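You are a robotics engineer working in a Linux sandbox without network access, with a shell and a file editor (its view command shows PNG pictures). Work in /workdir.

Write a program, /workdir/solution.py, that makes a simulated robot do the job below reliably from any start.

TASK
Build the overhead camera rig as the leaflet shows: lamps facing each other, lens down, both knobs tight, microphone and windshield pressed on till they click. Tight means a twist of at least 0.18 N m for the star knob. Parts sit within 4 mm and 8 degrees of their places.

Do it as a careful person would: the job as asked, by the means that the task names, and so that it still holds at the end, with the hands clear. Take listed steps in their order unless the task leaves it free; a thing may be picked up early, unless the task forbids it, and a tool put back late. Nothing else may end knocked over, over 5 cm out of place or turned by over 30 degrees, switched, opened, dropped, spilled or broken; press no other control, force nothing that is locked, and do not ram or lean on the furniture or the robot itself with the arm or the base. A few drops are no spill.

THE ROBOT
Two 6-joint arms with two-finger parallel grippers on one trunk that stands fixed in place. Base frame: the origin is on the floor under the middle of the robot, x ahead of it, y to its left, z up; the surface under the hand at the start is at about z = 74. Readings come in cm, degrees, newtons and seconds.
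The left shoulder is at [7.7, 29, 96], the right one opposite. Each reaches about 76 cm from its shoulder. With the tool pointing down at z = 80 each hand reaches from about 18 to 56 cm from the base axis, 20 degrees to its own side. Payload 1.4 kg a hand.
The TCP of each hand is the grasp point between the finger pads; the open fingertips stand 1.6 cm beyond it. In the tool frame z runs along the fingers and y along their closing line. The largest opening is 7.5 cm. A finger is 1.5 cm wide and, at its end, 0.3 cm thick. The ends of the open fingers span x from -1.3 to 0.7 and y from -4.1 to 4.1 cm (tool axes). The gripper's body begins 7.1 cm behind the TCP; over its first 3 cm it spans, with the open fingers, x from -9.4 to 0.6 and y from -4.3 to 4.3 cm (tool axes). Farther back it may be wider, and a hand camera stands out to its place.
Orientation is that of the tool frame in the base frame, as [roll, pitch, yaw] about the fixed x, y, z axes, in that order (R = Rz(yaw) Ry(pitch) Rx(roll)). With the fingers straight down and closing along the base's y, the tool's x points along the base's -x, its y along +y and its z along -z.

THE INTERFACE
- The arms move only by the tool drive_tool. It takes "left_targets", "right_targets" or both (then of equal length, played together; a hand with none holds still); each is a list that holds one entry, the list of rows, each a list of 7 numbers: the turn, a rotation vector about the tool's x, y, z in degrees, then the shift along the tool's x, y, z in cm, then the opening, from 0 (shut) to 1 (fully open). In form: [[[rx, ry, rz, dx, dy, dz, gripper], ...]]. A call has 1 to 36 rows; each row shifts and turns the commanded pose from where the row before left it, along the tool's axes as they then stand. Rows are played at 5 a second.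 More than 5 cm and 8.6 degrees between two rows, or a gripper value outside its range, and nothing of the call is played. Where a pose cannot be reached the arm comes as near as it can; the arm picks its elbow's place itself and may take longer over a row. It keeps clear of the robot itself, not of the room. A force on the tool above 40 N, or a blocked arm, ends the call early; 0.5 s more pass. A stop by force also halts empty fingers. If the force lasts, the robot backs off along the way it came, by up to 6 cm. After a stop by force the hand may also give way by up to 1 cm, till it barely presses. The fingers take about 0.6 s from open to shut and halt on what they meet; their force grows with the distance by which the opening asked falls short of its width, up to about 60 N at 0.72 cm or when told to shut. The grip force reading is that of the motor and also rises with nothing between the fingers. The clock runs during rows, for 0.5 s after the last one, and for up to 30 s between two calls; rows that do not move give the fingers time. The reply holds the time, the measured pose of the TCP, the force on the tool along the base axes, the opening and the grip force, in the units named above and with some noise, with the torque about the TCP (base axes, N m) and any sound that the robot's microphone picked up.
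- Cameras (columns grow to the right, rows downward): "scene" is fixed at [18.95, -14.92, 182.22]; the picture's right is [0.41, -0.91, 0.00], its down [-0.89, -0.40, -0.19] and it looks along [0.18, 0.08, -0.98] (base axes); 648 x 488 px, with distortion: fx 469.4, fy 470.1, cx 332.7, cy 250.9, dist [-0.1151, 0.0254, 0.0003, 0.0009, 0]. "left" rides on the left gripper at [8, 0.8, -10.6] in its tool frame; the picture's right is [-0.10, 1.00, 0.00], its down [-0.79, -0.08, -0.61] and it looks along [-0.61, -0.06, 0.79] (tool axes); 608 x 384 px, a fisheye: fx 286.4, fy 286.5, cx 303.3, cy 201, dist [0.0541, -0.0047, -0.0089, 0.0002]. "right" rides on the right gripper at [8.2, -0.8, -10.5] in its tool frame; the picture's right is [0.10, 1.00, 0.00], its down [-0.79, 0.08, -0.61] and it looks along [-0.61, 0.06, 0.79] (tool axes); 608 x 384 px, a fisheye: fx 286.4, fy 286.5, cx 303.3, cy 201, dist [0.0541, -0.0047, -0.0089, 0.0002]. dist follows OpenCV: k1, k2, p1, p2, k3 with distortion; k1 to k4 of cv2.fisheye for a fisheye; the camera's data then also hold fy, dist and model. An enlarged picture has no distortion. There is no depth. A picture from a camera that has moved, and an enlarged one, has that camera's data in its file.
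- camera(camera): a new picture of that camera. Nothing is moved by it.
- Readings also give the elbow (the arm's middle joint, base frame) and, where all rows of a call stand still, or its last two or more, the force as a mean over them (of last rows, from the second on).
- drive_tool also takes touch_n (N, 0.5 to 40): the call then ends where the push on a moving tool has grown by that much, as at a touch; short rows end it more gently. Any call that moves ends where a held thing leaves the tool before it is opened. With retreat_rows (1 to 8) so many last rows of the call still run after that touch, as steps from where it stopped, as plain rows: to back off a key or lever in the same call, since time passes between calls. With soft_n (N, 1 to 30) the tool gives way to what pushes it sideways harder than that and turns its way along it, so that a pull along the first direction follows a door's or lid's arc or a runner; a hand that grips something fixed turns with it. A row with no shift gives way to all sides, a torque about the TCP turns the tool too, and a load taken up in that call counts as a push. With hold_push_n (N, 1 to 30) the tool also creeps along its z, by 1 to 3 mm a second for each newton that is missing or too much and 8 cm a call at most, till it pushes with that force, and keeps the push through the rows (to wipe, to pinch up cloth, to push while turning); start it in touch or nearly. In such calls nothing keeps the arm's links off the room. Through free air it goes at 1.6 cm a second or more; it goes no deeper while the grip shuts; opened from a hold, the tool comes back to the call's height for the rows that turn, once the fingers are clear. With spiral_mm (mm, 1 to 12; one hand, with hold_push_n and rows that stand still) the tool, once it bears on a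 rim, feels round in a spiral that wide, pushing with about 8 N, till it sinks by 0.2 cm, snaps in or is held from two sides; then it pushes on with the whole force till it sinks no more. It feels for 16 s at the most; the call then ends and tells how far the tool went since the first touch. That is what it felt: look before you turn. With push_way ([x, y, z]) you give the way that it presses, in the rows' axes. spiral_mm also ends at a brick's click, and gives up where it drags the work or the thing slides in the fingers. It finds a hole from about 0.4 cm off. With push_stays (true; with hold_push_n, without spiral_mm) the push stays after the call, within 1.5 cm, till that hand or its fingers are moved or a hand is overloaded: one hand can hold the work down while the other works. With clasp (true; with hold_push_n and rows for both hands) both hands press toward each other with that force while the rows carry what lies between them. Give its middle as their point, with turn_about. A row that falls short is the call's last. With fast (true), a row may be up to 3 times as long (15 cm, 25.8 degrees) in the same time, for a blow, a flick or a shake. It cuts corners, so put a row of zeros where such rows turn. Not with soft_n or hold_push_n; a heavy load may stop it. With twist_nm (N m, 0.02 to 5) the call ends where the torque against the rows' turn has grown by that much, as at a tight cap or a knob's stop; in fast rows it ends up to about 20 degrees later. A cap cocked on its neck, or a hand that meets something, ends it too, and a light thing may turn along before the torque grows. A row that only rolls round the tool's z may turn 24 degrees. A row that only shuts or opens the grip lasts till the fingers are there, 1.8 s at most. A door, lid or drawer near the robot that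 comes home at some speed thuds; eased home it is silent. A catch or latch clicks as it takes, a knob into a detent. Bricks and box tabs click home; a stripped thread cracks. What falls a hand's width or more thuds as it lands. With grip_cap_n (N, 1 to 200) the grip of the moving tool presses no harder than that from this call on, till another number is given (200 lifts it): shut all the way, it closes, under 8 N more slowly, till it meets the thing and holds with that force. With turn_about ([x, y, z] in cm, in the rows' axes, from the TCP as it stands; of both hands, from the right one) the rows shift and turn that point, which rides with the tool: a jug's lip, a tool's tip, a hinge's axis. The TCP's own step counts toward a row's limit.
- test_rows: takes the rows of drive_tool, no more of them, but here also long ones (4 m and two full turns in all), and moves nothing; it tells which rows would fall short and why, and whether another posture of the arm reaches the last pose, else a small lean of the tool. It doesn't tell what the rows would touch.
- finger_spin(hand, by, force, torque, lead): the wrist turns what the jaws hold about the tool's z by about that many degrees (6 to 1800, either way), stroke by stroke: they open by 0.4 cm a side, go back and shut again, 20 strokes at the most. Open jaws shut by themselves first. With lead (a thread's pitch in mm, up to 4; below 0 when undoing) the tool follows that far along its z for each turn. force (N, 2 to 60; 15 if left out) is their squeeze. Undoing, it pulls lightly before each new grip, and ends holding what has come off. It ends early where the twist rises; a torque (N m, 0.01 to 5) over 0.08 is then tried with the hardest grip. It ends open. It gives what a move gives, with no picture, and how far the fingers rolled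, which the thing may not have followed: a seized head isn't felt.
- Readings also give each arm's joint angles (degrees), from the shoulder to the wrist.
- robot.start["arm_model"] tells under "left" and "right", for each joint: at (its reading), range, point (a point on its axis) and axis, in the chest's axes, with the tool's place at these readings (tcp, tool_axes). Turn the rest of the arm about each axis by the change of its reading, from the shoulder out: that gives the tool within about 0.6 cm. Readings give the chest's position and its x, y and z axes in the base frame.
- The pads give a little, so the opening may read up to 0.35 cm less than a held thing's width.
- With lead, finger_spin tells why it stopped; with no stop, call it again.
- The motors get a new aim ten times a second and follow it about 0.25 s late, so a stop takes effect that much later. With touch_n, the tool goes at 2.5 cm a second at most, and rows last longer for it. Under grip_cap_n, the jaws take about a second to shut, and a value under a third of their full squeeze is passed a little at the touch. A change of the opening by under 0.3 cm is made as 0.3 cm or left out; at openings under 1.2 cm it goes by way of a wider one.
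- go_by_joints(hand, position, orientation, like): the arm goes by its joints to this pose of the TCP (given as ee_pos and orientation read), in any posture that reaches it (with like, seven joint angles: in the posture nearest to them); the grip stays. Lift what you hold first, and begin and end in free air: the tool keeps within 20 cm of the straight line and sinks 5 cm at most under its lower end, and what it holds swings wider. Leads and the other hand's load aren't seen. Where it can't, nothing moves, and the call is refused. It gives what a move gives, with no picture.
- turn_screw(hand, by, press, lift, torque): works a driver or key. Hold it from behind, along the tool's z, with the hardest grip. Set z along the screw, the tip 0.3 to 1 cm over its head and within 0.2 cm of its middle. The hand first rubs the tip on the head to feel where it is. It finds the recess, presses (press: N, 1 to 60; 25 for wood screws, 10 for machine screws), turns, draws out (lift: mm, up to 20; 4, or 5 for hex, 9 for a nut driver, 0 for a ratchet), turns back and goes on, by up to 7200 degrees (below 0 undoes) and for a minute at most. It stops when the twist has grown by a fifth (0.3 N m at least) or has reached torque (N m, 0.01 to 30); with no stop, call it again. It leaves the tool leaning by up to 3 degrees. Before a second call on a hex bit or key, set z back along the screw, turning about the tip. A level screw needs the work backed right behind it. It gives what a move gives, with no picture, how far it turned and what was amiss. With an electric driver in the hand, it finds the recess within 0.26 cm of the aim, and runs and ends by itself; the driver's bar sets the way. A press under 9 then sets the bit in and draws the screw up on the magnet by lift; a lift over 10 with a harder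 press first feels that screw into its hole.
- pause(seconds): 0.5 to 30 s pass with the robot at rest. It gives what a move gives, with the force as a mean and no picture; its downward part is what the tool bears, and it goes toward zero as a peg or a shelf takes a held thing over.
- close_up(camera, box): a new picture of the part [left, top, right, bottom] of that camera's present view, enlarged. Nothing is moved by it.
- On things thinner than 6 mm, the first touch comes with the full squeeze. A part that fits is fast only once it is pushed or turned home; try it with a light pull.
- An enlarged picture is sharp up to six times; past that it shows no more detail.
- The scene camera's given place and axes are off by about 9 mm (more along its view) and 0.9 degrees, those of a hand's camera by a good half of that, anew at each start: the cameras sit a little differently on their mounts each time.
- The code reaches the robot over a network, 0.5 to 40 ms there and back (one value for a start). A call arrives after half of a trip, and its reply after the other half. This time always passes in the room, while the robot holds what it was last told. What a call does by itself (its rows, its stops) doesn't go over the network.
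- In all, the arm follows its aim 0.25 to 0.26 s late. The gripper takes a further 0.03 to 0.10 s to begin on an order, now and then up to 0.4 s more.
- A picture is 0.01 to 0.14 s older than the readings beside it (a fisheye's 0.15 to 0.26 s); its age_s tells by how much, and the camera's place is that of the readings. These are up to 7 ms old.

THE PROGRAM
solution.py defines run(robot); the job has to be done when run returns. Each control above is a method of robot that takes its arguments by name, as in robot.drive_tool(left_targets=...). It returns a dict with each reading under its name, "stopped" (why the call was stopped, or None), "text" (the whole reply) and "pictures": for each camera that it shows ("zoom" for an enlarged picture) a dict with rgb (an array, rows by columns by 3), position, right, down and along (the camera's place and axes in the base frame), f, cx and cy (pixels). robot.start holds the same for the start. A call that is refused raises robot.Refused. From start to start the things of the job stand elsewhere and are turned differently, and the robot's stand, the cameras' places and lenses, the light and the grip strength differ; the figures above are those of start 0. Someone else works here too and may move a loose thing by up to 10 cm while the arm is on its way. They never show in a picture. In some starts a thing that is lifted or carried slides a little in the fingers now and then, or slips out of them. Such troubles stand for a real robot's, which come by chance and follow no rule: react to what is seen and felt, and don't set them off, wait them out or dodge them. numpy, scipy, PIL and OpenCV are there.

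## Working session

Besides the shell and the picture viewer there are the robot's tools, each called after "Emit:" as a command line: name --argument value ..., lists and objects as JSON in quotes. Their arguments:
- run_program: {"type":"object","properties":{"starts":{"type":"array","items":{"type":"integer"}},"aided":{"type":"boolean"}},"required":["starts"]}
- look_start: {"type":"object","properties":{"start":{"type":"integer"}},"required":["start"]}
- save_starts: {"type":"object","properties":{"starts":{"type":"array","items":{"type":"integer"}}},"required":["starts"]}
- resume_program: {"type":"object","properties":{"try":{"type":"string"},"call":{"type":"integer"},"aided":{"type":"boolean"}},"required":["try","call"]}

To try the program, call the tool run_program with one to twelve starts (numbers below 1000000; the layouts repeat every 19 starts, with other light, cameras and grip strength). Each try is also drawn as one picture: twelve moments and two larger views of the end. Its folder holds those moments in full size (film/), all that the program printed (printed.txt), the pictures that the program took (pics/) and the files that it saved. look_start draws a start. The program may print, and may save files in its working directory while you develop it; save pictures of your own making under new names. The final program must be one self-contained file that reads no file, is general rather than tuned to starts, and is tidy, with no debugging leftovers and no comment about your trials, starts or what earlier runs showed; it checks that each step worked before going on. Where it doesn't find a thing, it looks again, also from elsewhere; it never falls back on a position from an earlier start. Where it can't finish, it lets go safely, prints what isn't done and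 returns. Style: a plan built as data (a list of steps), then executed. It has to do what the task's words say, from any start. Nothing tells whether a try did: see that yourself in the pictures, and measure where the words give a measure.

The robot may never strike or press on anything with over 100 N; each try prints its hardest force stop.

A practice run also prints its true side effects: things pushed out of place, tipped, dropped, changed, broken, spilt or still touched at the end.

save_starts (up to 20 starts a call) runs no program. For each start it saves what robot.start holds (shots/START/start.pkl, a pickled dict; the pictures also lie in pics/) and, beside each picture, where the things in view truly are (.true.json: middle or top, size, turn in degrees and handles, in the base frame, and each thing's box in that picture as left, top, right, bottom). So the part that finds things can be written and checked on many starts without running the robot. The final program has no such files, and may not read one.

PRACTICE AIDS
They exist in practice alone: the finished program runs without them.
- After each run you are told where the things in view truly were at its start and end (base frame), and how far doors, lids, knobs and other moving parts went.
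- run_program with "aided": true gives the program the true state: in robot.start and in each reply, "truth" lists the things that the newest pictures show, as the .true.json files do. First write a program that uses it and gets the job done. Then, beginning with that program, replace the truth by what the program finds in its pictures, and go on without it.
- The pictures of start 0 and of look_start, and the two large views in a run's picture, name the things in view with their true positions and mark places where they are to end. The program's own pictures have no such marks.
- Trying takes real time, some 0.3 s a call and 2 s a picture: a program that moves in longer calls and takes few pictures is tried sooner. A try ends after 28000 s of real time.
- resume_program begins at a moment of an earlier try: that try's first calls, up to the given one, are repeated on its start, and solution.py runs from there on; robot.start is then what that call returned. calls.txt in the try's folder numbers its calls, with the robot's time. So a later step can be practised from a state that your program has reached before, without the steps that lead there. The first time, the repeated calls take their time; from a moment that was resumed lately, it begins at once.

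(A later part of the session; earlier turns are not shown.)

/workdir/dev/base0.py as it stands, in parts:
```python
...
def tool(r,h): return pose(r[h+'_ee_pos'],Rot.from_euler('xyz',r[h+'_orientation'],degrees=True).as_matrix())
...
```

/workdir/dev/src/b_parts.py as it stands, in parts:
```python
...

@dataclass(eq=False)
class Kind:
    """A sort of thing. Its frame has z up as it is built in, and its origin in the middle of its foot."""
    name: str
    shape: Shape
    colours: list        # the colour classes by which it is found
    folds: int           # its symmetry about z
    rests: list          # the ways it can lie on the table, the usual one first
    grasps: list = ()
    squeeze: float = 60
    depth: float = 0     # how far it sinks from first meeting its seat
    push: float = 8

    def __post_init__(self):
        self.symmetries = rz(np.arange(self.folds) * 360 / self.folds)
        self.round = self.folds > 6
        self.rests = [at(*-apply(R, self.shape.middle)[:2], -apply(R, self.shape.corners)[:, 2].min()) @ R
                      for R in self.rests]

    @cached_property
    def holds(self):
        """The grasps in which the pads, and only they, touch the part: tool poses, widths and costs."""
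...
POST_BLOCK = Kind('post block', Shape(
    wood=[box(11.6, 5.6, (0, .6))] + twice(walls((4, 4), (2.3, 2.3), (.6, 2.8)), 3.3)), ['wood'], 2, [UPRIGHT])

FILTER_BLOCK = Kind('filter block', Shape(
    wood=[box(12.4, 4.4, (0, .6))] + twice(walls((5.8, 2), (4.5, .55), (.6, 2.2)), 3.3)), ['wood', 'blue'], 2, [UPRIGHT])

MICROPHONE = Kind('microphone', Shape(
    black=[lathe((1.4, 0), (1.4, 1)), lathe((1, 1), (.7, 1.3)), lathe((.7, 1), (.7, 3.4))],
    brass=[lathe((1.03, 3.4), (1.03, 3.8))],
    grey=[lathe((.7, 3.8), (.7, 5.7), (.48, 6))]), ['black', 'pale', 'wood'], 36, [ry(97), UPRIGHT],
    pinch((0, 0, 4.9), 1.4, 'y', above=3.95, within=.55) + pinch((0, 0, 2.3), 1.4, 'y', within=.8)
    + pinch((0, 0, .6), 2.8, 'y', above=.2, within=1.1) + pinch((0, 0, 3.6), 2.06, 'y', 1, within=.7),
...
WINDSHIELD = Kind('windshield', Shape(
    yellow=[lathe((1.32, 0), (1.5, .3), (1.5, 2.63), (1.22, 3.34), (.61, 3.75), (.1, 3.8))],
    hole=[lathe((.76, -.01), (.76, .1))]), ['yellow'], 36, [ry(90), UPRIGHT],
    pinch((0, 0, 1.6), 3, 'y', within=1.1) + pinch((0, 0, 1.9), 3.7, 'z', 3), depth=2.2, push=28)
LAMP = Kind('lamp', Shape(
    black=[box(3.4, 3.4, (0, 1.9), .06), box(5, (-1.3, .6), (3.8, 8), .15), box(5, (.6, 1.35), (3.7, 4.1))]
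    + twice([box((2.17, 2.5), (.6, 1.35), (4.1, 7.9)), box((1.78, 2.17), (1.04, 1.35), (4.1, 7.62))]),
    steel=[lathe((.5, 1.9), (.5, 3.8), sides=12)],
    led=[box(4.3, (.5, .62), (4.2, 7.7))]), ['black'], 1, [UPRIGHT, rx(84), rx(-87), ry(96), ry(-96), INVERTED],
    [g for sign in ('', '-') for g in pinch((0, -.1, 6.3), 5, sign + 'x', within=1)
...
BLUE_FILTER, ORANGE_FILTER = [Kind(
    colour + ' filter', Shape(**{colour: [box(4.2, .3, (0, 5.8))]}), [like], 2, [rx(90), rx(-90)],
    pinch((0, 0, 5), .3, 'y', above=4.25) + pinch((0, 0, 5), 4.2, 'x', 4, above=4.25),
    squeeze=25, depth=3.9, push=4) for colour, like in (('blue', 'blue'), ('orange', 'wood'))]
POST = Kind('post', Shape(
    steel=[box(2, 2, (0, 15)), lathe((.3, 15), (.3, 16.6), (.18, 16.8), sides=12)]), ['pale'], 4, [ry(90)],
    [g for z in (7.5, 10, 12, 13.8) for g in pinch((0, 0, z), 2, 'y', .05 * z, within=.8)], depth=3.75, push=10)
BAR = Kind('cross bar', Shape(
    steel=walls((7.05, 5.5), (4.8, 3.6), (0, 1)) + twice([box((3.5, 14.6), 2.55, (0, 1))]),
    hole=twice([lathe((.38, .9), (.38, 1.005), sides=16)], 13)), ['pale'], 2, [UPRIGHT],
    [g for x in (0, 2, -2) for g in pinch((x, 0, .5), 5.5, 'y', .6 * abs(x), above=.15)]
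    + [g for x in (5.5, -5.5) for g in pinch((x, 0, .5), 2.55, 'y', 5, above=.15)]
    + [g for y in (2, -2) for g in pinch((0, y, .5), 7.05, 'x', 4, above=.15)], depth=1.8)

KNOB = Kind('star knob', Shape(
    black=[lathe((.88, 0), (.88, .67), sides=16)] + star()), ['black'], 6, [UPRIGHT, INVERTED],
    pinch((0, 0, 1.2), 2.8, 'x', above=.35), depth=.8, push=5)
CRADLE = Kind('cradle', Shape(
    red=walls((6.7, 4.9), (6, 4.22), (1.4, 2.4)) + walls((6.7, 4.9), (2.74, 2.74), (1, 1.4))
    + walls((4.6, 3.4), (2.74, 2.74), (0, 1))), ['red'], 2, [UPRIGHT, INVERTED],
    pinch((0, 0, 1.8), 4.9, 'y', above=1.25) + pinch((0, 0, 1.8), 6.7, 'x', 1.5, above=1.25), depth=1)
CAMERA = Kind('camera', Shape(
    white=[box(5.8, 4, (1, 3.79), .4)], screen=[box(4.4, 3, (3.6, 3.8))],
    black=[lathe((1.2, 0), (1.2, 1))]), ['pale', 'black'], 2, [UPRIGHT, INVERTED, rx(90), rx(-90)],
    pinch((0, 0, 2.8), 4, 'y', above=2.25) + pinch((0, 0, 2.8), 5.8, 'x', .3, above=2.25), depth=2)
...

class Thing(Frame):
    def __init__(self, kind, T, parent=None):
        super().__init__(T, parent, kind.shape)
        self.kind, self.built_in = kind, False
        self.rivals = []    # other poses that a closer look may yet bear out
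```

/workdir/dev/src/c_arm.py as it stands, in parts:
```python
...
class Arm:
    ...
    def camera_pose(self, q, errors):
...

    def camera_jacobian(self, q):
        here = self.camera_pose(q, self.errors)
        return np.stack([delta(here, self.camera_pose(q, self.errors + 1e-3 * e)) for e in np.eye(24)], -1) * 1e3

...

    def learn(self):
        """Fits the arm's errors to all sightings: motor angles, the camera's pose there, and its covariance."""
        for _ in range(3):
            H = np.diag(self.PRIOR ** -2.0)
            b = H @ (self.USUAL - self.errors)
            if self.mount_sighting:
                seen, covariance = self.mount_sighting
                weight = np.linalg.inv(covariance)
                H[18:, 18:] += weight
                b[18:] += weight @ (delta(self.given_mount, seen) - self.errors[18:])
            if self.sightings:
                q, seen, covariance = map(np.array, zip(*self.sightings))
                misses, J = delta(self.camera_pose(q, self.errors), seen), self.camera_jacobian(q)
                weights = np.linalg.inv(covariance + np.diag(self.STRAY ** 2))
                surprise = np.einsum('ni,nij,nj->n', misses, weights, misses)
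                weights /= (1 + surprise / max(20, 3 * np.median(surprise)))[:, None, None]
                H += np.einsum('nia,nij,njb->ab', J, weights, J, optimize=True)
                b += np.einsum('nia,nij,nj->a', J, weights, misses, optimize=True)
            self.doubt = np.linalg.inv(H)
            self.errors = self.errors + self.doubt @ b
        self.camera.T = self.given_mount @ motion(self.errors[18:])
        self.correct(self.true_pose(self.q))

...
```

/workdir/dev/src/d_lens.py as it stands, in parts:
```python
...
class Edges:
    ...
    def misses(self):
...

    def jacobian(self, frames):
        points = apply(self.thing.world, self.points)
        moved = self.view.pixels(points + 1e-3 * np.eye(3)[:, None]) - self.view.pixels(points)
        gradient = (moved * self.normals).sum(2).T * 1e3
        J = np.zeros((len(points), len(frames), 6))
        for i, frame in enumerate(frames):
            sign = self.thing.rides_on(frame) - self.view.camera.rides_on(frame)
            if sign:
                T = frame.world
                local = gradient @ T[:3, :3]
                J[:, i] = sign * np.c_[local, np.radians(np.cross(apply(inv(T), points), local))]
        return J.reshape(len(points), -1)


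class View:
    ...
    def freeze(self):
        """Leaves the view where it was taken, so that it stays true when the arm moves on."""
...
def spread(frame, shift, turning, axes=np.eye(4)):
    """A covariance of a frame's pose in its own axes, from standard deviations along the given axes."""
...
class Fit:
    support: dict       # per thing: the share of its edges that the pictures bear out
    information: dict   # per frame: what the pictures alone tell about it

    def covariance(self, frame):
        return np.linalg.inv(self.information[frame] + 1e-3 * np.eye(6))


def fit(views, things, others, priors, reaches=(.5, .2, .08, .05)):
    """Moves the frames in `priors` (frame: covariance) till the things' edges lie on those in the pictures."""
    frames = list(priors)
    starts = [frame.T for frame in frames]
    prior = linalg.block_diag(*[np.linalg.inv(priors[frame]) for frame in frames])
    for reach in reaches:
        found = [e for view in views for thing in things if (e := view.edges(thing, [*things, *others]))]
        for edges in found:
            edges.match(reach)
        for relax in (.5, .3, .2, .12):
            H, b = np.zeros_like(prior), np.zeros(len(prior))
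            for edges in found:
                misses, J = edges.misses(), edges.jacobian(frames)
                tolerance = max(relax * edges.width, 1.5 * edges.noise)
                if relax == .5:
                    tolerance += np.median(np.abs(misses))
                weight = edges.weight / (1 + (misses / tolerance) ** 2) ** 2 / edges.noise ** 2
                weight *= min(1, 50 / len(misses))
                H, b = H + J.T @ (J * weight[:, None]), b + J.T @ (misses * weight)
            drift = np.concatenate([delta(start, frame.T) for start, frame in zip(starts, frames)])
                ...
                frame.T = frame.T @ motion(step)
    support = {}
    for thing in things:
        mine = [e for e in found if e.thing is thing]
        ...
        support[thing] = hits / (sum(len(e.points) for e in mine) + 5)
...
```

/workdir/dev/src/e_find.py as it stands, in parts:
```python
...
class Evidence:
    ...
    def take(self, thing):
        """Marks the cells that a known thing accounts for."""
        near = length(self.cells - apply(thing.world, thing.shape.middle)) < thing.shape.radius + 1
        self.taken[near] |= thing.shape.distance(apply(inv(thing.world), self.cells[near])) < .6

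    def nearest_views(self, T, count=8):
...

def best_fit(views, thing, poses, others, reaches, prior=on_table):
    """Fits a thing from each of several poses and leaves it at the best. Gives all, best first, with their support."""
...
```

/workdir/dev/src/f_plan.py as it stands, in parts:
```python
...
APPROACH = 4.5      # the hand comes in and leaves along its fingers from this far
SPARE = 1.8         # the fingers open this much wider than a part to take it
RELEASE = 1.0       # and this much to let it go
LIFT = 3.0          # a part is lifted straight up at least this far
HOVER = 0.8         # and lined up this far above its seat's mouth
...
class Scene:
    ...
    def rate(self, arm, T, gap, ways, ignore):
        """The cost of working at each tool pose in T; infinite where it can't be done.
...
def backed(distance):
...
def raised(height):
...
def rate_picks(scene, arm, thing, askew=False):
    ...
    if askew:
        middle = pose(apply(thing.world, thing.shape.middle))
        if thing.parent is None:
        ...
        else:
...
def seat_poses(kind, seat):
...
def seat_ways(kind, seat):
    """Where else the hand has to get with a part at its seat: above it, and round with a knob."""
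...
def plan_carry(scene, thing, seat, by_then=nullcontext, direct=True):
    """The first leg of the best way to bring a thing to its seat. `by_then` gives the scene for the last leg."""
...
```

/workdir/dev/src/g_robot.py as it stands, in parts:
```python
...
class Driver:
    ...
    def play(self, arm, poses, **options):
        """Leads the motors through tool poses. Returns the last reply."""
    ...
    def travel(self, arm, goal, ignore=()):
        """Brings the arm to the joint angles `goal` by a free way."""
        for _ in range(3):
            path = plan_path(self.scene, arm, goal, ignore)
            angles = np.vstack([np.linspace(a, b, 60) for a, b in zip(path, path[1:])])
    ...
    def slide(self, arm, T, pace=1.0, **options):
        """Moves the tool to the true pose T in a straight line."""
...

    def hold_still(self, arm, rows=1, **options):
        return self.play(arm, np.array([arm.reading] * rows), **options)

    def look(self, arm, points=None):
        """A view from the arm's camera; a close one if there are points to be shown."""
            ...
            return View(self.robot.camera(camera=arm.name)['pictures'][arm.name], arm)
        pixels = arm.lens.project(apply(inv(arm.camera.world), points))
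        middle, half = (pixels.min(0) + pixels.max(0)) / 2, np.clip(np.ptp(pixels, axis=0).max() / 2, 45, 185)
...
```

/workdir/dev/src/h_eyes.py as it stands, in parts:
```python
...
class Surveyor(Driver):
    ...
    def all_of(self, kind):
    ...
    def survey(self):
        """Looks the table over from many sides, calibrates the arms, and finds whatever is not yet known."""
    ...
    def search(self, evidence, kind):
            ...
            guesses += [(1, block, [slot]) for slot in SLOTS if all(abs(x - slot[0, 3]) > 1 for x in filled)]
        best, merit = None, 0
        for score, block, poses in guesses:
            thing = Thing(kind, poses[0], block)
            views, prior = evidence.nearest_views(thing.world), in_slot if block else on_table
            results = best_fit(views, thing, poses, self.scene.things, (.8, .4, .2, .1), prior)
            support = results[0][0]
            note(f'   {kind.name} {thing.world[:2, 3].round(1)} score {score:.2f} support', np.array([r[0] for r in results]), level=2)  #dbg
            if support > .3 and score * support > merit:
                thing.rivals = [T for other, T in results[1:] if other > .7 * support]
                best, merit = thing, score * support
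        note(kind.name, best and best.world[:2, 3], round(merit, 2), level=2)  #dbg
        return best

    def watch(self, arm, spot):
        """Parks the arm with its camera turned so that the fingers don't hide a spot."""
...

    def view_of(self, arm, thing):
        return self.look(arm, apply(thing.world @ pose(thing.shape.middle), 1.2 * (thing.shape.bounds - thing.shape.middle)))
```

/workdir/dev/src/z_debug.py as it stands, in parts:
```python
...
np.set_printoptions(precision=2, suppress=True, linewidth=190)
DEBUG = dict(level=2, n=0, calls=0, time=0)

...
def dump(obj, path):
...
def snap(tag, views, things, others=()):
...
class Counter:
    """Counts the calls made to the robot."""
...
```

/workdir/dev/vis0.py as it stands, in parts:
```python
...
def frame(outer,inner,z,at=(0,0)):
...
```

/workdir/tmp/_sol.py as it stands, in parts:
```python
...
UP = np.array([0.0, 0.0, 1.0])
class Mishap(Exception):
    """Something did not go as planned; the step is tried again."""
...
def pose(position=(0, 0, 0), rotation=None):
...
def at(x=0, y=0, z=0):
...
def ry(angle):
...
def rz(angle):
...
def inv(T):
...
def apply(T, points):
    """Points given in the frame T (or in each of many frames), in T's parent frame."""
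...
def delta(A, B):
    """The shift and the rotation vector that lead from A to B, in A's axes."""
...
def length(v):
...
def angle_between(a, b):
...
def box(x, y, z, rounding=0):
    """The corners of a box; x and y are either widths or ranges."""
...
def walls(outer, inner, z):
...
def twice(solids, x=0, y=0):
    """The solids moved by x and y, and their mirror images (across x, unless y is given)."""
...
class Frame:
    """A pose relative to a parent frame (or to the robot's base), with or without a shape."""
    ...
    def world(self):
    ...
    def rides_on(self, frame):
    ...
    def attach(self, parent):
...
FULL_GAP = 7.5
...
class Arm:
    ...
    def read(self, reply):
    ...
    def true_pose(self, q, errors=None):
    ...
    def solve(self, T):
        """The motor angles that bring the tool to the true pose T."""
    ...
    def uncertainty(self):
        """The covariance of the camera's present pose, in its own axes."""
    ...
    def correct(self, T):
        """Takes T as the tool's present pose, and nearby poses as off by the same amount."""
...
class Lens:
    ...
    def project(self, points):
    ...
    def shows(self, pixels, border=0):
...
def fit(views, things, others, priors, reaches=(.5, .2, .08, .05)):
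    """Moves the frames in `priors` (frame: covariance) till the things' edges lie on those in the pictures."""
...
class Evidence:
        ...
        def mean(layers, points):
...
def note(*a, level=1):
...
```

View /workdir/tmp/a.png

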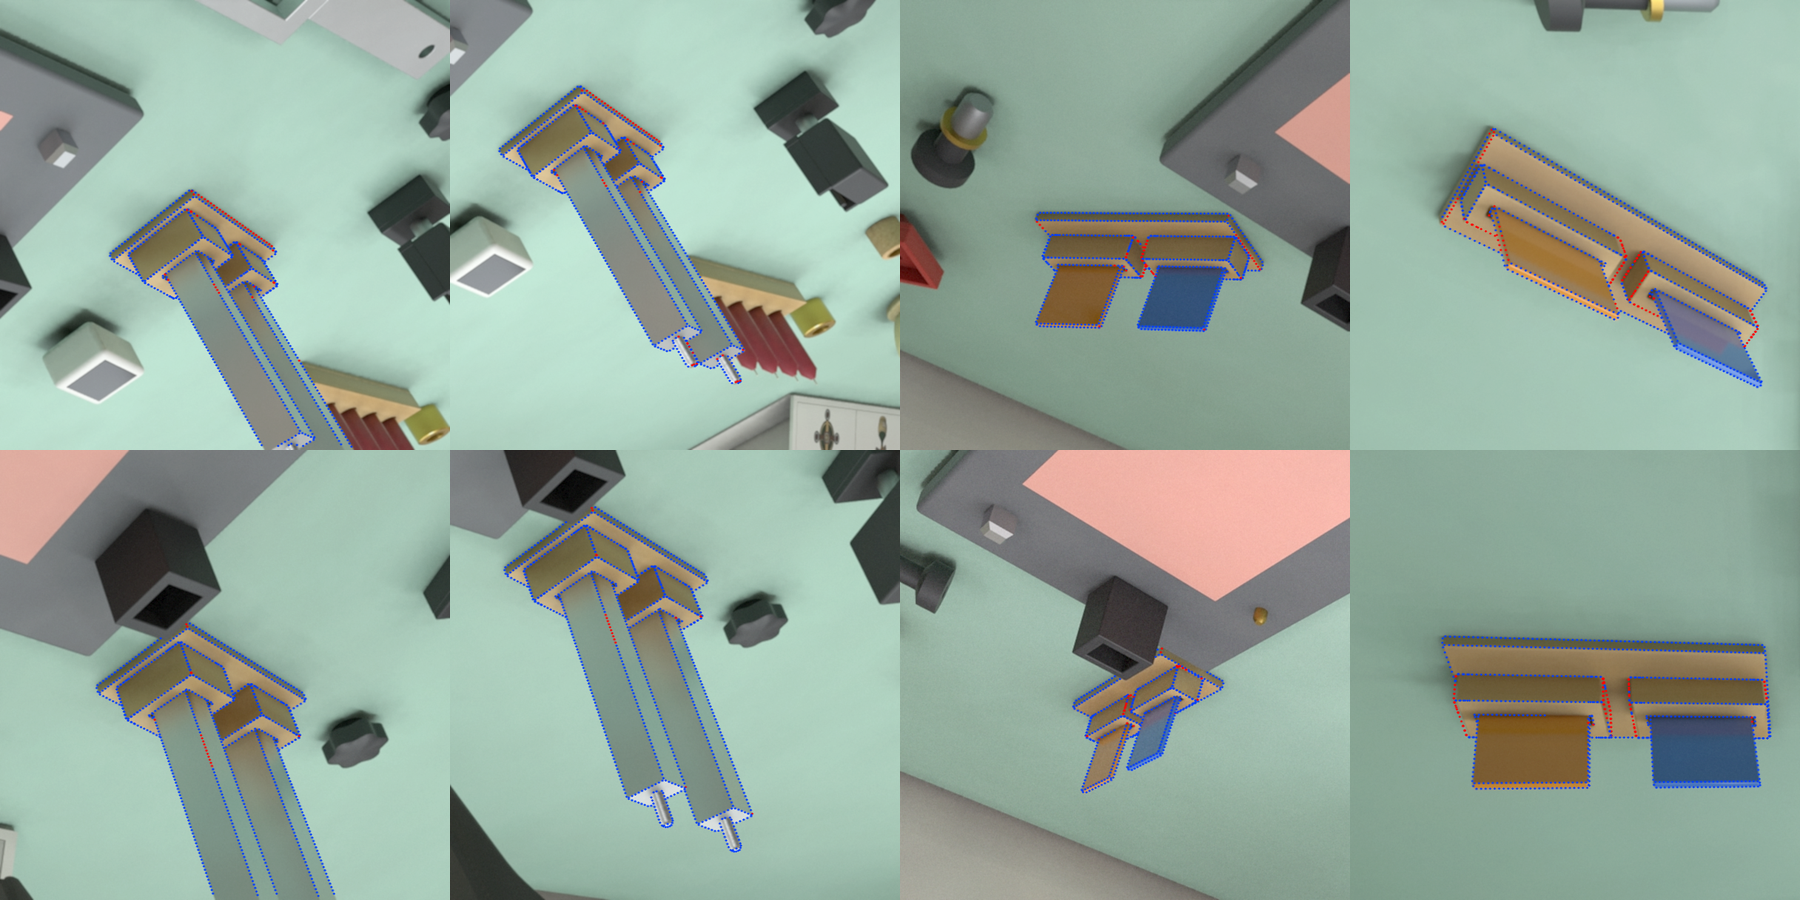

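```bash
cd /workdir; python - <<'E'
p='/workdir/dev/src/b_parts.py'; s=open(p).read()
s=s.replace("box(11.6, 5.6, (0, .6))] + twice(walls((4, 4), (2.3, 2.3), (.6, 2.8))","box(11.6, 5.6, (0, .56))] + twice(walls((4, 4), (2.36, 2.36), (.56, 2.76))")
s=s.replace("box(12.4, 4.4, (0, .6))] + twice(walls((5.8, 2), (4.5, .55), (.6, 2.2))","box(12.4, 4.4, (0, .56))] + twice(walls((5.6, 1.76), (4.45, .45), (.56, 2.18))")
open(p,'w').write(s)
p='/workdir/dev/src/d_lens.py'; s=open(p).read()
a=s.index("    support = {}\n"); 
s=s[:a]+'''    support, clearest = {}, {}
    for thing in things:
        hits, counts = np.array([(0, 0)] + [(e.hits(), len(e.points)) for e in found if e.thing is thing]).T
        support[thing], clearest[thing] = hits.sum() / (counts.sum() + 5), (hits / (counts + 15)).max()
    return Fit(support, clearest, {frame: H[6 * i:6 * i + 6, 6 * i:6 * i + 6] for i, frame in enumerate(frames)})
'''
s=s.replace("""    information: dict   #""","""    clearest: dict      # the same in the one picture that shows it best
    information: dict   #""")
s=s.replace("""    def jacobian(self, frames):""","""    def hits(self):
        return (np.minimum(3 * self.weight, 1) * (np.abs(self.misses()) < 2.2 * self.noise)).sum()

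    def jacobian(self, frames):""")
s=s.replace("""@dataclass
class Fit:""","""def in_hand(frame):
    \"\"\"The pads fix a part along their closing line; it can slide and swivel between them.\"\"\"
    return spread(frame, (.4, .08, .4), (2, 8, 2), frame.parent.world)


def in_seat(frame):
    return spread(frame, .3, 4)


def in_place(frame):
    return spread(frame, .03, .5)


@dataclass
class Fit:""")
open(p,'w').write(s)

p='/workdir/dev/src/g_robot.py'; s=open(p).read()
s=s.replace("""        for _ in range(3):
            path = plan_path""","""        arm.correct(arm.true_pose(arm.q))
        for _ in range(3):
            path = plan_path""")
a=s.index("    def hold_still"); b=s.index("    def look(")
s=s[:a]+'''    def reach(self, arm, T, ignore=()):
        arm.correct(arm.true_pose(arm.q))
        self.travel(arm, arm.solve(T), ignore)

    def settle(self, arm, T, tolerance=.04, pace=1.0):
        """Slides to T, and then makes up for what the soft joints leave over."""
        for _ in range(5):
            reply = self.slide(arm, T, pace)
            if reply['stopped']:
                raise Mishap('the hand was stopped: ' + reply['stopped'])
            miss = T[:3, 3] - arm.tool.T[:3, 3]
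            note('      settle', miss * 10, length(delta(T, arm.tool.T)[3:]), arm.force, level=3)  #dbg
            if length(miss * [1, 1, .3]) < tolerance and length(delta(T, arm.tool.T)[3:]) < 10 * tolerance:
                break

    def hold_still(self, arm, rows=1, **options):
        return self.play(arm, np.array([arm.reading] * rows), **options)

    def push(self, arm, force, seconds, **options):
        """Lets the tool sink till it presses down with a force."""
        way = (-UP @ arm.tool.T[:3, :3]).tolist()
        return self.hold_still(arm, int(5 * seconds), hold_push_n=force, push_way=way, **options)

    def open_to(self, arm, gap):
        arm.opening = min(gap / FULL_GAP, 1.0)
        self.hold_still(arm)

    def shut(self, arm, force):
        arm.opening = 0.0
        self.hold_still(arm, 3, grip_cap_n=force)

    def other(self, arm):
        return self.arms[self.arms[0] is arm]

'''+s[b:]
open(p,'w').write(s)

p='/workdir/dev/src/h_eyes.py'; s=open(p).read()
s=s.replace("(.8, .4, .2, .1), prior)","(1.2, .7, .4, .2, .1), prior)")
a=s.index("    def view_of")
s=s[:a]+'''    def measure(self, arm, things, priors, regions, reaches):
        """Fits things, and the pose of the working arm's hand, to close views of some regions from both arms.

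        Without a working arm both only watch."""
        views, priors = [], dict(priors)
        for each in self.arms:
            shots = [self.look(each, points) for points in regions if each is arm or each.sees(points.mean(0))]
            if each is arm:
                priors[arm.tool] = 4 * arm.uncertainty(arm.tool)
            elif shots:
                camera = shots[0].freeze().camera
                priors[camera] = 2 * each.uncertainty(each.camera)
                for shot in shots:
                    shot.camera, shot.hand = camera, shots[0].hand
            views += shots
        others = self.scene.things + [part for each in self.arms for part in (each.fingers, each.palm)]
        return Sitting(views, things, others, priors, reaches)
'''
s=s[:a]
open(p,'w').write(s)
E
```

```text
(no output)
```

```bash
cd /workdir; python - <<'E'
p='/workdir/dev/src/c_arm.py'; s=open(p).read()
a=s.index("    def camera_jacobian"); b=s.index("    def learn(")
s=s[:a]+'''    def camera_jacobian(self, q, onward=np.eye(4)):
        """How a frame that rides on the camera moves with each of the errors."""
        here = self.camera_pose(q, self.errors) @ onward
        moved = [self.camera_pose(q, self.errors + 1e-3 * step) @ onward for step in np.eye(24)]
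        return np.stack([delta(here, there) for there in moved], -1) * 1e3

    def uncertainty(self):
        """The covariance of the hand's present pose, as its camera shows it."""
        J = self.camera_jacobian(self.q, inv(self.camera.T))
        return 2 * (J @ self.doubt @ J.T + np.diag(self.STRAY ** 2))

    def pixels(self, points):
        return self.lens.project(apply(inv(self.camera.world), points))

'''+s[b:]
open(p,'w').write(s)

p='/workdir/dev/src/g_robot.py'; s=open(p).read()
s=s.replace("pixels = arm.lens.project(apply(inv(arm.camera.world), points))","pixels = arm.pixels(points)")
open(p,'w').write(s)

p='/workdir/dev/src/b_parts.py'; s=open(p).read()
s=s[:s.index("class Thing(Frame):")]+'''class Thing(Frame):
    """A thing on the table or in the rig. Its stance gives the covariance with which it may lie off its pose."""

    def __init__(self, kind, T, parent=None, stance=None):
        super().__init__(T, parent, kind.shape)
        self.kind, self.stance = kind, stance
        self.rivals = []    # other poses that a closer look may yet bear out

    @property
    def middle(self):
        return apply(self.world, self.shape.middle)

    @property
    def region(self):
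        return self.middle + 1.2 * (apply(self.world, self.shape.bounds) - self.middle)
'''
s=s.replace("""    push: float = 8
""","""    push: float = 8
    mouths: tuple = (0,)    # where along its x it meets its seat
""")
s=s.replace("above=.15)], depth=1.8)","above=.15)], depth=1.8, mouths=(-13, 13))")
open(p,'w').write(s)

p='/workdir/dev/src/e_find.py'; s=open(p).read()
s=s[:s.index("def best_fit")]+'''def best_fit(views, things, others, priors, reaches, poses):
    """Fits with the first thing starting from each of several poses, and keeps the best outcome.

    Gives that fit, and the other poses that did nearly as well."""
    thing, starts, trials = things[0], {frame: frame.T for frame in priors}, []
    for thing.T in poses:
        for frame, T in starts.items():
            frame.T = T
        result = fit(views, things, others, {**priors, thing: thing.stance(thing)}, reaches)
        trials.append((result.support[thing], result, {frame: frame.T for frame in (thing, *priors)}))
    note('      trials', np.array([trial[0] for trial in trials]), level=3 + (len(poses) < 2))  #dbg
    trials.sort(key=lambda trial: -trial[0])
    support, result, ends = trials[0]
    for frame, T in ends.items():
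        frame.T = T
    return result, [ends[thing] for other, _, ends in trials[1:] if other > .7 * support]
'''
s=s.replace("near = length(self.cells - apply(thing.world, thing.shape.middle)) <","near = length(self.cells - thing.middle) <")
open(p,'w').write(s)

p='/workdir/dev/src/h_eyes.py'; s=open(p).read()
a=s.index("        best, merit = None, 0"); b=s.index("    def watch(")
s=s[:a]+'''        best, merit = None, 0
        for score, block, poses in guesses:
            thing = Thing(kind, poses[0], block, in_slot if block else on_table)
            views = evidence.nearest_views(thing.world)
            result, thing.rivals = best_fit(views, [thing], self.scene.things, {}, (1.2, .7, .4, .2, .1), poses)
            support = result.support[thing]
            note(f'   {kind.name} {thing.world[:2, 3].round(1)} score {score:.2f} support {support:.2f}', level=3)  #dbg
            if support > .3 and score * support > merit:
                best, merit = thing, score * support
        note(kind.name, best and best.world[:2, 3], round(merit, 2), level=2)  #dbg
        return best

'''+s[b:]
s+='''    def measure(self, things, regions, reaches, poses=None):
        """Fits things, and the hands' poses, to close views of some regions. Tells how well the first is seen."""
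        thing = things[0]
        views = [self.look(arm, points) for arm in self.arms for points in regions
                 if arm.lens.shows(arm.pixels(points.mean(0)), 20)]
        priors = {view.arm.tool: view.arm.uncertainty() for view in views}
        priors.update({other: other.stance(other) for other in things[1:] if other.stance})
        others = self.scene.things + [part for arm in self.arms for part in (arm.fingers, arm.palm)]
        before = {frame: frame.T for frame in (thing, *priors)}
        result, _ = best_fit(views, things, others, priors, reaches, poses or [thing.T])
        note('   measure', thing.kind.name, np.array([result.clearest[t] for t in things]), 'moved', delta(before[thing], thing.T), *[f'{a.name} {delta(before[a.tool], a.tool.T)}' for a in self.arms if a.tool in before], level=2)  #dbg
        snap(thing.kind.name, views, things, others)  #dbg
        if result.clearest[thing] < .45:
            for frame, T in before.items():
                frame.T = T
            return False
        for arm in self.arms:
            arm.correct(arm.tool.T)
        return True

    def lose(self, thing):
        """Forgets a thing, and all that stands on it, so that it is searched for anew."""
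        self.scene.things = [other for other in self.scene.things if not other.rides_on(thing)]
        for arm in self.arms:
            if arm.held is thing:
                arm.held = None

    def confirm(self, thing):
        """Looks closely whether a loose thing is still where it was, and refines its pose."""
        things = [thing] + [thing.parent] * (thing.parent is not None)
        if not self.measure(things, [thing.region], (1, .5, .25, .12, .06), [thing.T, *thing.rivals]):
            self.lose(thing.parent if thing.stance is in_slot else thing)
            raise Mishap(f'the {thing.kind.name} is no longer where it was')
        thing.rivals = []
'''
open(p,'w').write(s)
p='/workdir/dev/src/f_plan.py'; s=open(p).read()
s=s.replace("middle = pose(apply(thing.world, thing.shape.middle))","middle = pose(thing.middle)")
open(p,'w').write(s)
E
cat > dev/src/i_hands.py <<'E'


class Fitter(Surveyor):
    """Takes parts, sets them down and puts them in their seats."""

    def pick(self, thing, leg):
        arm, grasp, was = leg.arm, inv(thing.world) @ leg.pick, thing.middle
        self.open_to(arm, leg.width + SPARE)
        self.reach(arm, backed(APPROACH)(leg.pick))
        self.confirm(thing)
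        if length(thing.middle - was) > .8:
            raise Mishap(f'the {thing.kind.name} has shifted')
        self.settle(arm, thing.world @ grasp, .07, 1.5)
        self.shut(arm, thing.kind.squeeze)
        note('   shut', arm.gap, 'for', leg.width)  #dbg
        if abs(arm.gap - leg.width + .1) > min(.5, .7 * leg.width):
            self.withdraw(arm, leg.width + SPARE)
            raise Mishap(f'the fingers missed the {thing.kind.name}')
        lift = LIFT + (thing.kind.depth if thing.stance is in_seat else 0)
        arm.held, thing.parent, thing.T, thing.stance = thing, arm.tool, inv(leg.hold), in_hand
        self.carry(arm, raised(lift)(arm.tool.T))

    def carry(self, arm, T):
        reply = self.slide(arm, T)
        if reply['stopped']:
            raise Mishap('the hand was stopped: ' + reply['stopped'])

    def check_hold(self, arm, guides=(), regions=None, reaches=(.8, .4, .2, .1, .05)):
        """Measures how the part sits in the hand, along with the things that it is to be lined up with."""
        thing = arm.held
        things, regions = [thing, *guides], regions or [thing.region]
        swivels = [at(z=dz) @ ry(angle) @ thing.T for angle in (0, 15, -15, 30, -30) for dz in (0, 1)]
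        if arm.gap < .1 or not (self.measure(things, regions, reaches)
                                or self.measure(things, regions, (1.5, .8, .4, .2, .1, .05), swivels)):
            raise Mishap(f'the {thing.kind.name} is not seen in the hand')

    def best_pose(self, arm, poses, ways):
        """Of like poses for the held part, the one that suits the arm best."""
        cost = self.scene.rate(arm, poses @ inv(arm.held.T), arm.gap + RELEASE, [*ways, backed(APPROACH)], [arm.held])
        note('   best pose', cost.min())  #dbg
        if np.isinf(cost.min()):
            raise Mishap(f'the {arm.held.kind.name} cannot be put there as it is held')
        return poses[cost.argmin()]

    def withdraw(self, arm, gap):
        self.open_to(arm, gap)
        self.slide(arm, backed(APPROACH)(arm.tool.T), 1.5)

    def let_go(self, arm, parent, stance):
        thing, arm.held = arm.held, None
        thing.attach(parent)
        thing.stance = stance
        self.withdraw(arm, arm.gap + RELEASE + .15)

    def set_down(self, arm, place):
        thing = arm.held
        place = self.best_pose(arm, place @ thing.kind.symmetries, [raised(LIFT)])
        self.reach(arm, raised(LIFT)(place) @ inv(thing.T))
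        self.check_hold(arm)
        self.settle(arm, raised(.3)(place) @ inv(thing.T), .1)
        self.push(arm, 2, 1.2)
        self.let_go(arm, None, on_table)
        thing.T = place

    def line_up(self, arm, seat, guides):
        """Brings the held part over its seat by sight. `seat` is a frame on the thing that takes the part."""
        thing, kind = arm.held, arm.held.kind
        height = kind.depth + HOVER + 1.5
        self.reach(arm, raised(height)(seat.world) @ inv(thing.T))
        for look in range(6):
            extent = box(6, 6, (kind.depth - 2, height + min(kind.shape.high[2], 9)))
            regions = [apply(seat.world @ at(x), extent) for x in kind.mouths]
            self.check_hold(arm, guides, regions, (.8, .4, .2, .1, .05) if look == 0 else (.3, .12, .05, .04))
            miss = delta(raised(height)(seat.world), thing.world)
            note('   line up', height - kind.depth, miss)  #dbg
            if look and length(miss[:2]) < .04 and length(miss[3:]) < .7:
                break
            height = kind.depth + (.35 if look or length(miss[3:]) < 3 else HOVER)
            self.settle(arm, raised(height)(seat.world) @ inv(thing.T), .025)

    def shortfall(self, arm, seat):
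        return delta(seat.world, arm.held.world)[2]

    def insert(self, arm, seat):
        """Pushes the lined-up part home, feeling for the mouth if it meets the rim."""
        kind = arm.held.kind
        reply = self.push(arm, min(kind.push, 6), 1.5 + kind.depth / 1.5)
        note('   pushed', delta(seat.world, arm.held.world), arm.force)  #dbg
        if self.shortfall(arm, seat) > kind.depth - .2:
            reply = self.push(arm, min(kind.push, 10), 2, spiral_mm=3)
            note('   spiral', delta(seat.world, arm.held.world), arm.force)  #dbg
        if self.shortfall(arm, seat) > .15 or kind.push > 20:
            reply = self.push(arm, kind.push, 3)
            note('   pressed', delta(seat.world, arm.held.world), arm.force)  #dbg
        return reply
E
cat > dev/src/j_plan.py <<'E'


# ---------------------------------------------------------------------------------- the plan

@dataclass(eq=False)
class Step:
    name: str
    kind: Kind
    on: str             # the part that takes it
    place: np.ndarray   # its pose on that part
    guides: tuple = ()  # further parts that it is lined up with


PLAN = [
    Step('microphone', MICROPHONE, 'base', at(6.75, -7, 1.65)),
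    Step('windshield', WINDSHIELD, 'microphone', at(z=3.8)),
    Step('right lamp', LAMP, 'base', at(-5.5, -12, 1.65)),
    Step('left lamp', LAMP, 'base', at(-5.5, 12, 1.65) @ rz(180)),
    Step('blue filter', BLUE_FILTER, 'right lamp', at(0, .82, 4.1)),
    Step('orange filter', ORANGE_FILTER, 'left lamp', at(0, .82, 4.1)),
    Step('right post', POST, 'base', at(1.94, -13, 1.65)),
    Step('left post', POST, 'base', at(1.94, 13, 1.65)),
    Step('cross bar', BAR, 'base', at(1.94, 0, 16.65) @ rz(90), ('right post', 'left post')),
    Step('right knob', KNOB, 'right post', at(z=16), ('cross bar',)),
    Step('left knob', KNOB, 'left post', at(z=16), ('cross bar',)),
    Step('cradle', CRADLE, 'cross bar', at()),
    Step('camera', CAMERA, 'cradle', at(z=.4)),
]


class Builder(Fitter):
    """Carries out the plan."""

    def __init__(self, robot):
        super().__init__(robot)
        self.built = {}

    def part_for(self, step):
        """The rightmost loose part of the step's kind, as the plan takes the right side first."""
        loose = [thing for thing in self.all_of(step.kind) if thing not in self.built.values()]
        return min(loose, key=lambda thing: thing.world[1, 3], default=None)

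    def fetch(self, step):
        """Gets the step's part into a hand that can seat it, by way of the table if need be."""
        for _ in range(4):
            if self.part_for(step) is None:
                self.survey()
            thing = self.part_for(step)
            if thing is None:
                raise Mishap(f'the {step.name} is not found')
            for arm in self.arms:
                self.watch(arm, thing.middle)
            self.confirm(thing)
            seat = self.built[step.on].world @ step.place
            leg = plan_carry(self.scene, thing, seat)
            if leg.arm is None:
                raise Mishap(f'the {step.name} is out of reach')
            note('   leg', leg.arm.name, leg.cost, 'width', leg.width, 'lean', angle_between(leg.pick[:3, 2], -UP), angle_between(leg.hold[:3, 2], -UP), 'hold', leg.hold[:3, 3], 'via', None if leg.stopover is None else leg.stopover[:3, 3])  #dbg
            self.pick(thing, leg)
            if leg.stopover is None:
                return leg.arm
            self.set_down(leg.arm, leg.stopover)
        raise Mishap(f'no hold is found for the {step.name}')

    def install(self, step):
        arm = self.fetch(step)
        thing, host = arm.held, self.built[step.on]
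        guides = list(dict.fromkeys([host, *[self.built[name] for name in step.guides], self.rig]))
        nominal = host.world @ step.place
        self.watch(self.other(arm), apply(nominal, step.kind.depth * UP))
        chosen = self.best_pose(arm, seat_poses(step.kind, nominal), seat_ways(step.kind, nominal))
        seat = Frame(inv(host.world) @ chosen, host)
        self.line_up(arm, seat, guides)
        checkpoint(self, step, arm, seat, guides)  #dbg
        self.insert(arm, seat)
        self.let_go(arm, host, in_seat)
        seen = self.measure([thing, *guides], [thing.region], (.6, .3, .15, .08, .05))
        note('   seated', seen, delta(seat.world, thing.world))  #dbg
        thing.stance = in_place
        self.built[step.name] = thing
E
cat > dev/src/y_exp.py <<'E'


def run(robot):
    b = Builder(Counter(robot))
    b.survey()
    b.built['base'] = b.rig
    for step in PLAN:
        checkpoint(b, step)
        note('==', step.name)
        try:
            b.install(step)
        except Mishap as e:
            note('MISHAP', e)
            return
E
cat >> dev/src/z_debug.py <<'E'


def checkpoint(builder, step, *rest):
    dump((builder, PLAN.index(step), DEBUG['calls'], rest), f"cp_{DEBUG['calls']}.pkl")
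    note('   checkpoint', level=3)
E
sed -i 's/DEBUG = dict(level=2/DEBUG = dict(level=3/' dev/src/z_debug.py; python dev/build.py; python -c "import solution"
```

```text
(no output)
```

Emit:
run_program --starts '[20,22,26]'

```text
start 20: the program crashed; ended at 33 s after 48 calls; force stops 0; side effects: none; picture: runs/009_start20/film.png
truly, at the start (base frame, cm): square post middle [46.8, 28.6, 83.0], turned -80.0 degrees; video lamp middle [29.9, 10.1, 78.0], turned 59.0 degrees; orange filter middle [52.2, -36.5, 77.5], turned -99.0 degrees; square post middle [48.0, 22.1, 83.0], turned -80.0 degrees; video lamp middle [35.8, -33.8, 78.0], turned 171.0 degrees; blue filter middle [53.3, -29.9, 77.5], turned -99.0 degrees; cross bar middle [28.8, -11.7, 74.5], turned 107.0 degrees; camera cradle middle [62.0, -26.1, 75.2], turned -170.0 degrees; little camera middle [60.5, 16.8, 75.9], turned 9.0 degrees; star knob middle [32.8, 25.3, 75.0], turned 110.0 degrees; star knob middle [35.7, 31.7, 75.0], turned -144.0 degrees; microphone middle [28.7, -34.7, 75.1], turned 74.0 degrees; windshield middle [42.6, -36.6, 75.5], turned -9.0 degrees; post block middle [47.4, 25.3, 75.4], turned -80.0 degrees; rig base middle [46.5, -6.0, 76.7], turned -90.0 degrees
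truly, at the end (base frame, cm): square post middle [46.8, 28.6, 83.0], turned -80.0 degrees; video lamp middle [29.9, 10.1, 78.0], turned 59.0 degrees; orange filter middle [52.2, -36.5, 77.5], turned -99.0 degrees; square post middle [48.0, 22.1, 83.0], turned -80.0 degrees; video lamp middle [35.8, -33.8, 78.0], turned 171.0 degrees; blue filter middle [53.3, -29.9, 77.5], turned -99.0 degrees; cross bar middle [28.8, -11.7, 74.5], turned 107.0 degrees; camera cradle middle [62.0, -26.1, 75.2], turned -170.0 degrees; little camera middle [60.5, 16.8, 75.9], turned 9.0 degrees; star knob middle [32.8, 25.3, 75.0], turned 110.0 degrees; star knob middle [35.7, 31.7, 75.0], turned -144.0 degrees; microphone middle [28.7, -34.7, 75.1], turned 74.0 degrees; windshield middle [42.6, -36.6, 75.5], turned -9.0 degrees; post block middle [47.4, 25.3, 75.4], turned -80.0 degrees; filter block middle [52.9, -33.2, 75.1], turned -99.0 degrees; white candle middle [53.0, 50.8, 78.7], turned -90.0 degrees
Traceback (most recent call last):
  File "solution.py", line 1670, in run
    checkpoint(b, step)
    ~~~~~~~~~~^^^^^^^^^
  File "solution.py", line 1759, in checkpoint
    dump((builder, PLAN.index(step), DEBUG['calls'], rest), f"cp_{DEBUG['calls']}.pkl")
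    ~~~~^^^^^^^^^^^^^^^^^^^^^^^^^^^^^^^^^^^^^^^^^^^^^^^^^^^^^^^^^^^^^^^^^^^^^^^^^^^^^^^
  File "solution.py", line 1715, in dump
    with open(path, 'wb') as f: P(f).dump(obj)
                                ~~~~~~~~~^^^^^
_pickle.PicklingError: Can't pickle <function on_table at 0x7f5ddf941e40>: import of module '<run_path>' failed

start 22: the program crashed; ended at 33 s after 47 calls; force stops 0; side effects: none; picture: runs/009_start22/film.png
truly, at the start (base frame, cm): square post middle [60.2, 26.3, 83.0], turned -111.0 degrees; video lamp middle [40.0, 25.1, 78.0], turned -140.0 degrees; orange filter middle [56.5, -29.3, 77.5], turned -72.0 degrees; square post middle [57.9, 20.2, 83.0], turned -111.0 degrees; video lamp middle [35.8, -33.3, 78.0], turned 31.0 degrees; blue filter middle [54.5, -23.0, 77.5], turned -72.0 degrees; cross bar middle [30.7, -3.3, 74.5], turned -88.0 degrees; camera cradle middle [38.9, -25.7, 75.2], turned -169.0 degrees; little camera middle [54.9, 36.0, 75.9], turned 44.0 degrees; star knob middle [30.2, 28.4, 75.0], turned -80.0 degrees; star knob middle [47.1, 26.9, 75.0], turned -112.0 degrees; microphone middle [59.5, -10.8, 75.1], turned 148.0 degrees; windshield middle [56.5, -39.6, 75.5], turned -92.0 degrees; rig base middle [46.5, -1.0, 76.7], turned -90.0 degrees; filter block middle [55.7, -26.1, 75.1], turned -72.0 degrees; post block middle [59.1, 23.2, 75.4], turned -111.0 degrees
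truly, at the end (base frame, cm): square post middle [60.2, 26.3, 83.0], turned -111.0 degrees; video lamp middle [40.0, 25.1, 78.0], turned -140.0 degrees; orange filter middle [56.5, -29.3, 77.5], turned -72.0 degrees; square post middle [57.9, 20.2, 83.0], turned -111.0 degrees; video lamp middle [35.8, -33.3, 78.0], turned 31.0 degrees; blue filter middle [54.5, -23.0, 77.5], turned -72.0 degrees; cross bar middle [30.7, -3.3, 74.5], turned -88.0 degrees; camera cradle middle [38.9, -25.7, 75.2], turned -169.0 degrees; little camera middle [54.9, 36.0, 75.9], turned 44.0 degrees; star knob middle [30.2, 28.4, 75.0], turned -80.0 degrees; star knob middle [47.1, 26.9, 75.0], turned -112.0 degrees; microphone middle [59.5, -10.8, 75.1], turned 148.0 degrees; windshield middle [56.5, -39.6, 75.5], turned -92.0 degrees; filter block middle [55.7, -26.1, 75.1], turned -72.0 degrees; white candle middle [53.0, 55.8, 78.7], turned -90.0 degrees; post block middle [59.1, 23.2, 75.4], turned -111.0 degrees
Traceback (most recent call last):
  File "solution.py", line 1670, in run
    checkpoint(b, step)
    ~~~~~~~~~~^^^^^^^^^
  File "solution.py", line 1759, in checkpoint
    dump((builder, PLAN.index(step), DEBUG['calls'], rest), f"cp_{DEBUG['calls']}.pkl")
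    ~~~~^^^^^^^^^^^^^^^^^^^^^^^^^^^^^^^^^^^^^^^^^^^^^^^^^^^^^^^^^^^^^^^^^^^^^^^^^^^^^^^
  File "solution.py", line 1715, in dump
    with open(path, 'wb') as f: P(f).dump(obj)
                                ~~~~~~~~~^^^^^
_pickle.PicklingError: Can't pickle <function on_table at 0x7f77b85c1e40>: import of module '<run_path>' failed

start 26: the program crashed; ended at 33 s after 48 calls; force stops 0; side effects: none; picture: runs/009_start26/film.png
truly, at the start (base frame, cm): square post middle [51.3, 17.9, 83.0], turned -99.0 degrees; video lamp middle [39.0, 20.7, 78.0], turned -152.0 degrees; orange filter middle [50.0, -38.9, 77.5], turned -90.0 degrees; square post middle [50.3, 11.4, 83.0], turned -99.0 degrees; video lamp middle [59.1, -14.4, 78.0], turned -99.0 degrees; blue filter middle [49.9, -32.3, 77.5], turned -90.0 degrees; cross bar middle [25.5, -9.8, 74.5], turned -100.0 degrees; camera cradle middle [25.1, -34.8, 75.2], turned 122.0 degrees; little camera middle [27.7, 29.0, 75.9], turned -168.0 degrees; star knob middle [50.2, 26.4, 75.0], turned -58.0 degrees; star knob middle [59.8, 3.6, 75.0], turned -135.0 degrees; microphone middle [33.9, -34.0, 75.1], turned -167.0 degrees; windshield middle [35.7, -43.3, 75.5], turned 105.0 degrees; rig base middle [41.5, -11.0, 76.7], turned -90.0 degrees; post block middle [50.8, 14.6, 75.4], turned -99.0 degrees; filter block middle [50.1, -35.6, 75.1], turned -90.0 degrees
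truly, at the end (base frame, cm): square post middle [51.3, 17.9, 83.0], turned -99.0 degrees; video lamp middle [39.0, 20.7, 78.0], turned -152.0 degrees; orange filter middle [50.0, -38.9, 77.5], turned -90.0 degrees; square post middle [50.3, 11.4, 83.0], turned -99.0 degrees; video lamp middle [59.1, -14.4, 78.0], turned -99.0 degrees; blue filter middle [49.9, -32.3, 77.5], turned -90.0 degrees; cross bar middle [25.5, -9.8, 74.5], turned -100.0 degrees; camera cradle middle [25.1, -34.8, 75.2], turned 122.0 degrees; little camera middle [27.7, 29.0, 75.9], turned -168.0 degrees; star knob middle [50.2, 26.4, 75.0], turned -58.0 degrees; microphone middle [33.9, -34.0, 75.1], turned -167.0 degrees; windshield middle [35.7, -43.3, 75.5], turned 105.0 degrees; white candle middle [48.0, 45.8, 78.7], turned -90.0 degrees; red candle middle [48.0, 49.4, 78.7], turned -90.0 degrees; filter block middle [50.1, -35.6, 75.1], turned -90.0 degrees; red candle middle [48.0, 53.0, 78.7], turned -90.0 degrees
Traceback (most recent call last):
  File "solution.py", line 1670, in run
    checkpoint(b, step)
    ~~~~~~~~~~^^^^^^^^^
  File "solution.py", line 1759, in checkpoint
    dump((builder, PLAN.index(step), DEBUG['calls'], rest), f"cp_{DEBUG['calls']}.pkl")
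    ~~~~^^^^^^^^^^^^^^^^^^^^^^^^^^^^^^^^^^^^^^^^^^^^^^^^^^^^^^^^^^^^^^^^^^^^^^^^^^^^^^^
  File "solution.py", line 1715, in dump
    with open(path, 'wb') as f: P(f).dump(obj)
                                ~~~~~~~~~^^^^^
_pickle.PicklingError: Can't pickle <function on_table at 0x7f9afa0b9e40>: import of module '<run_path>' failed
```

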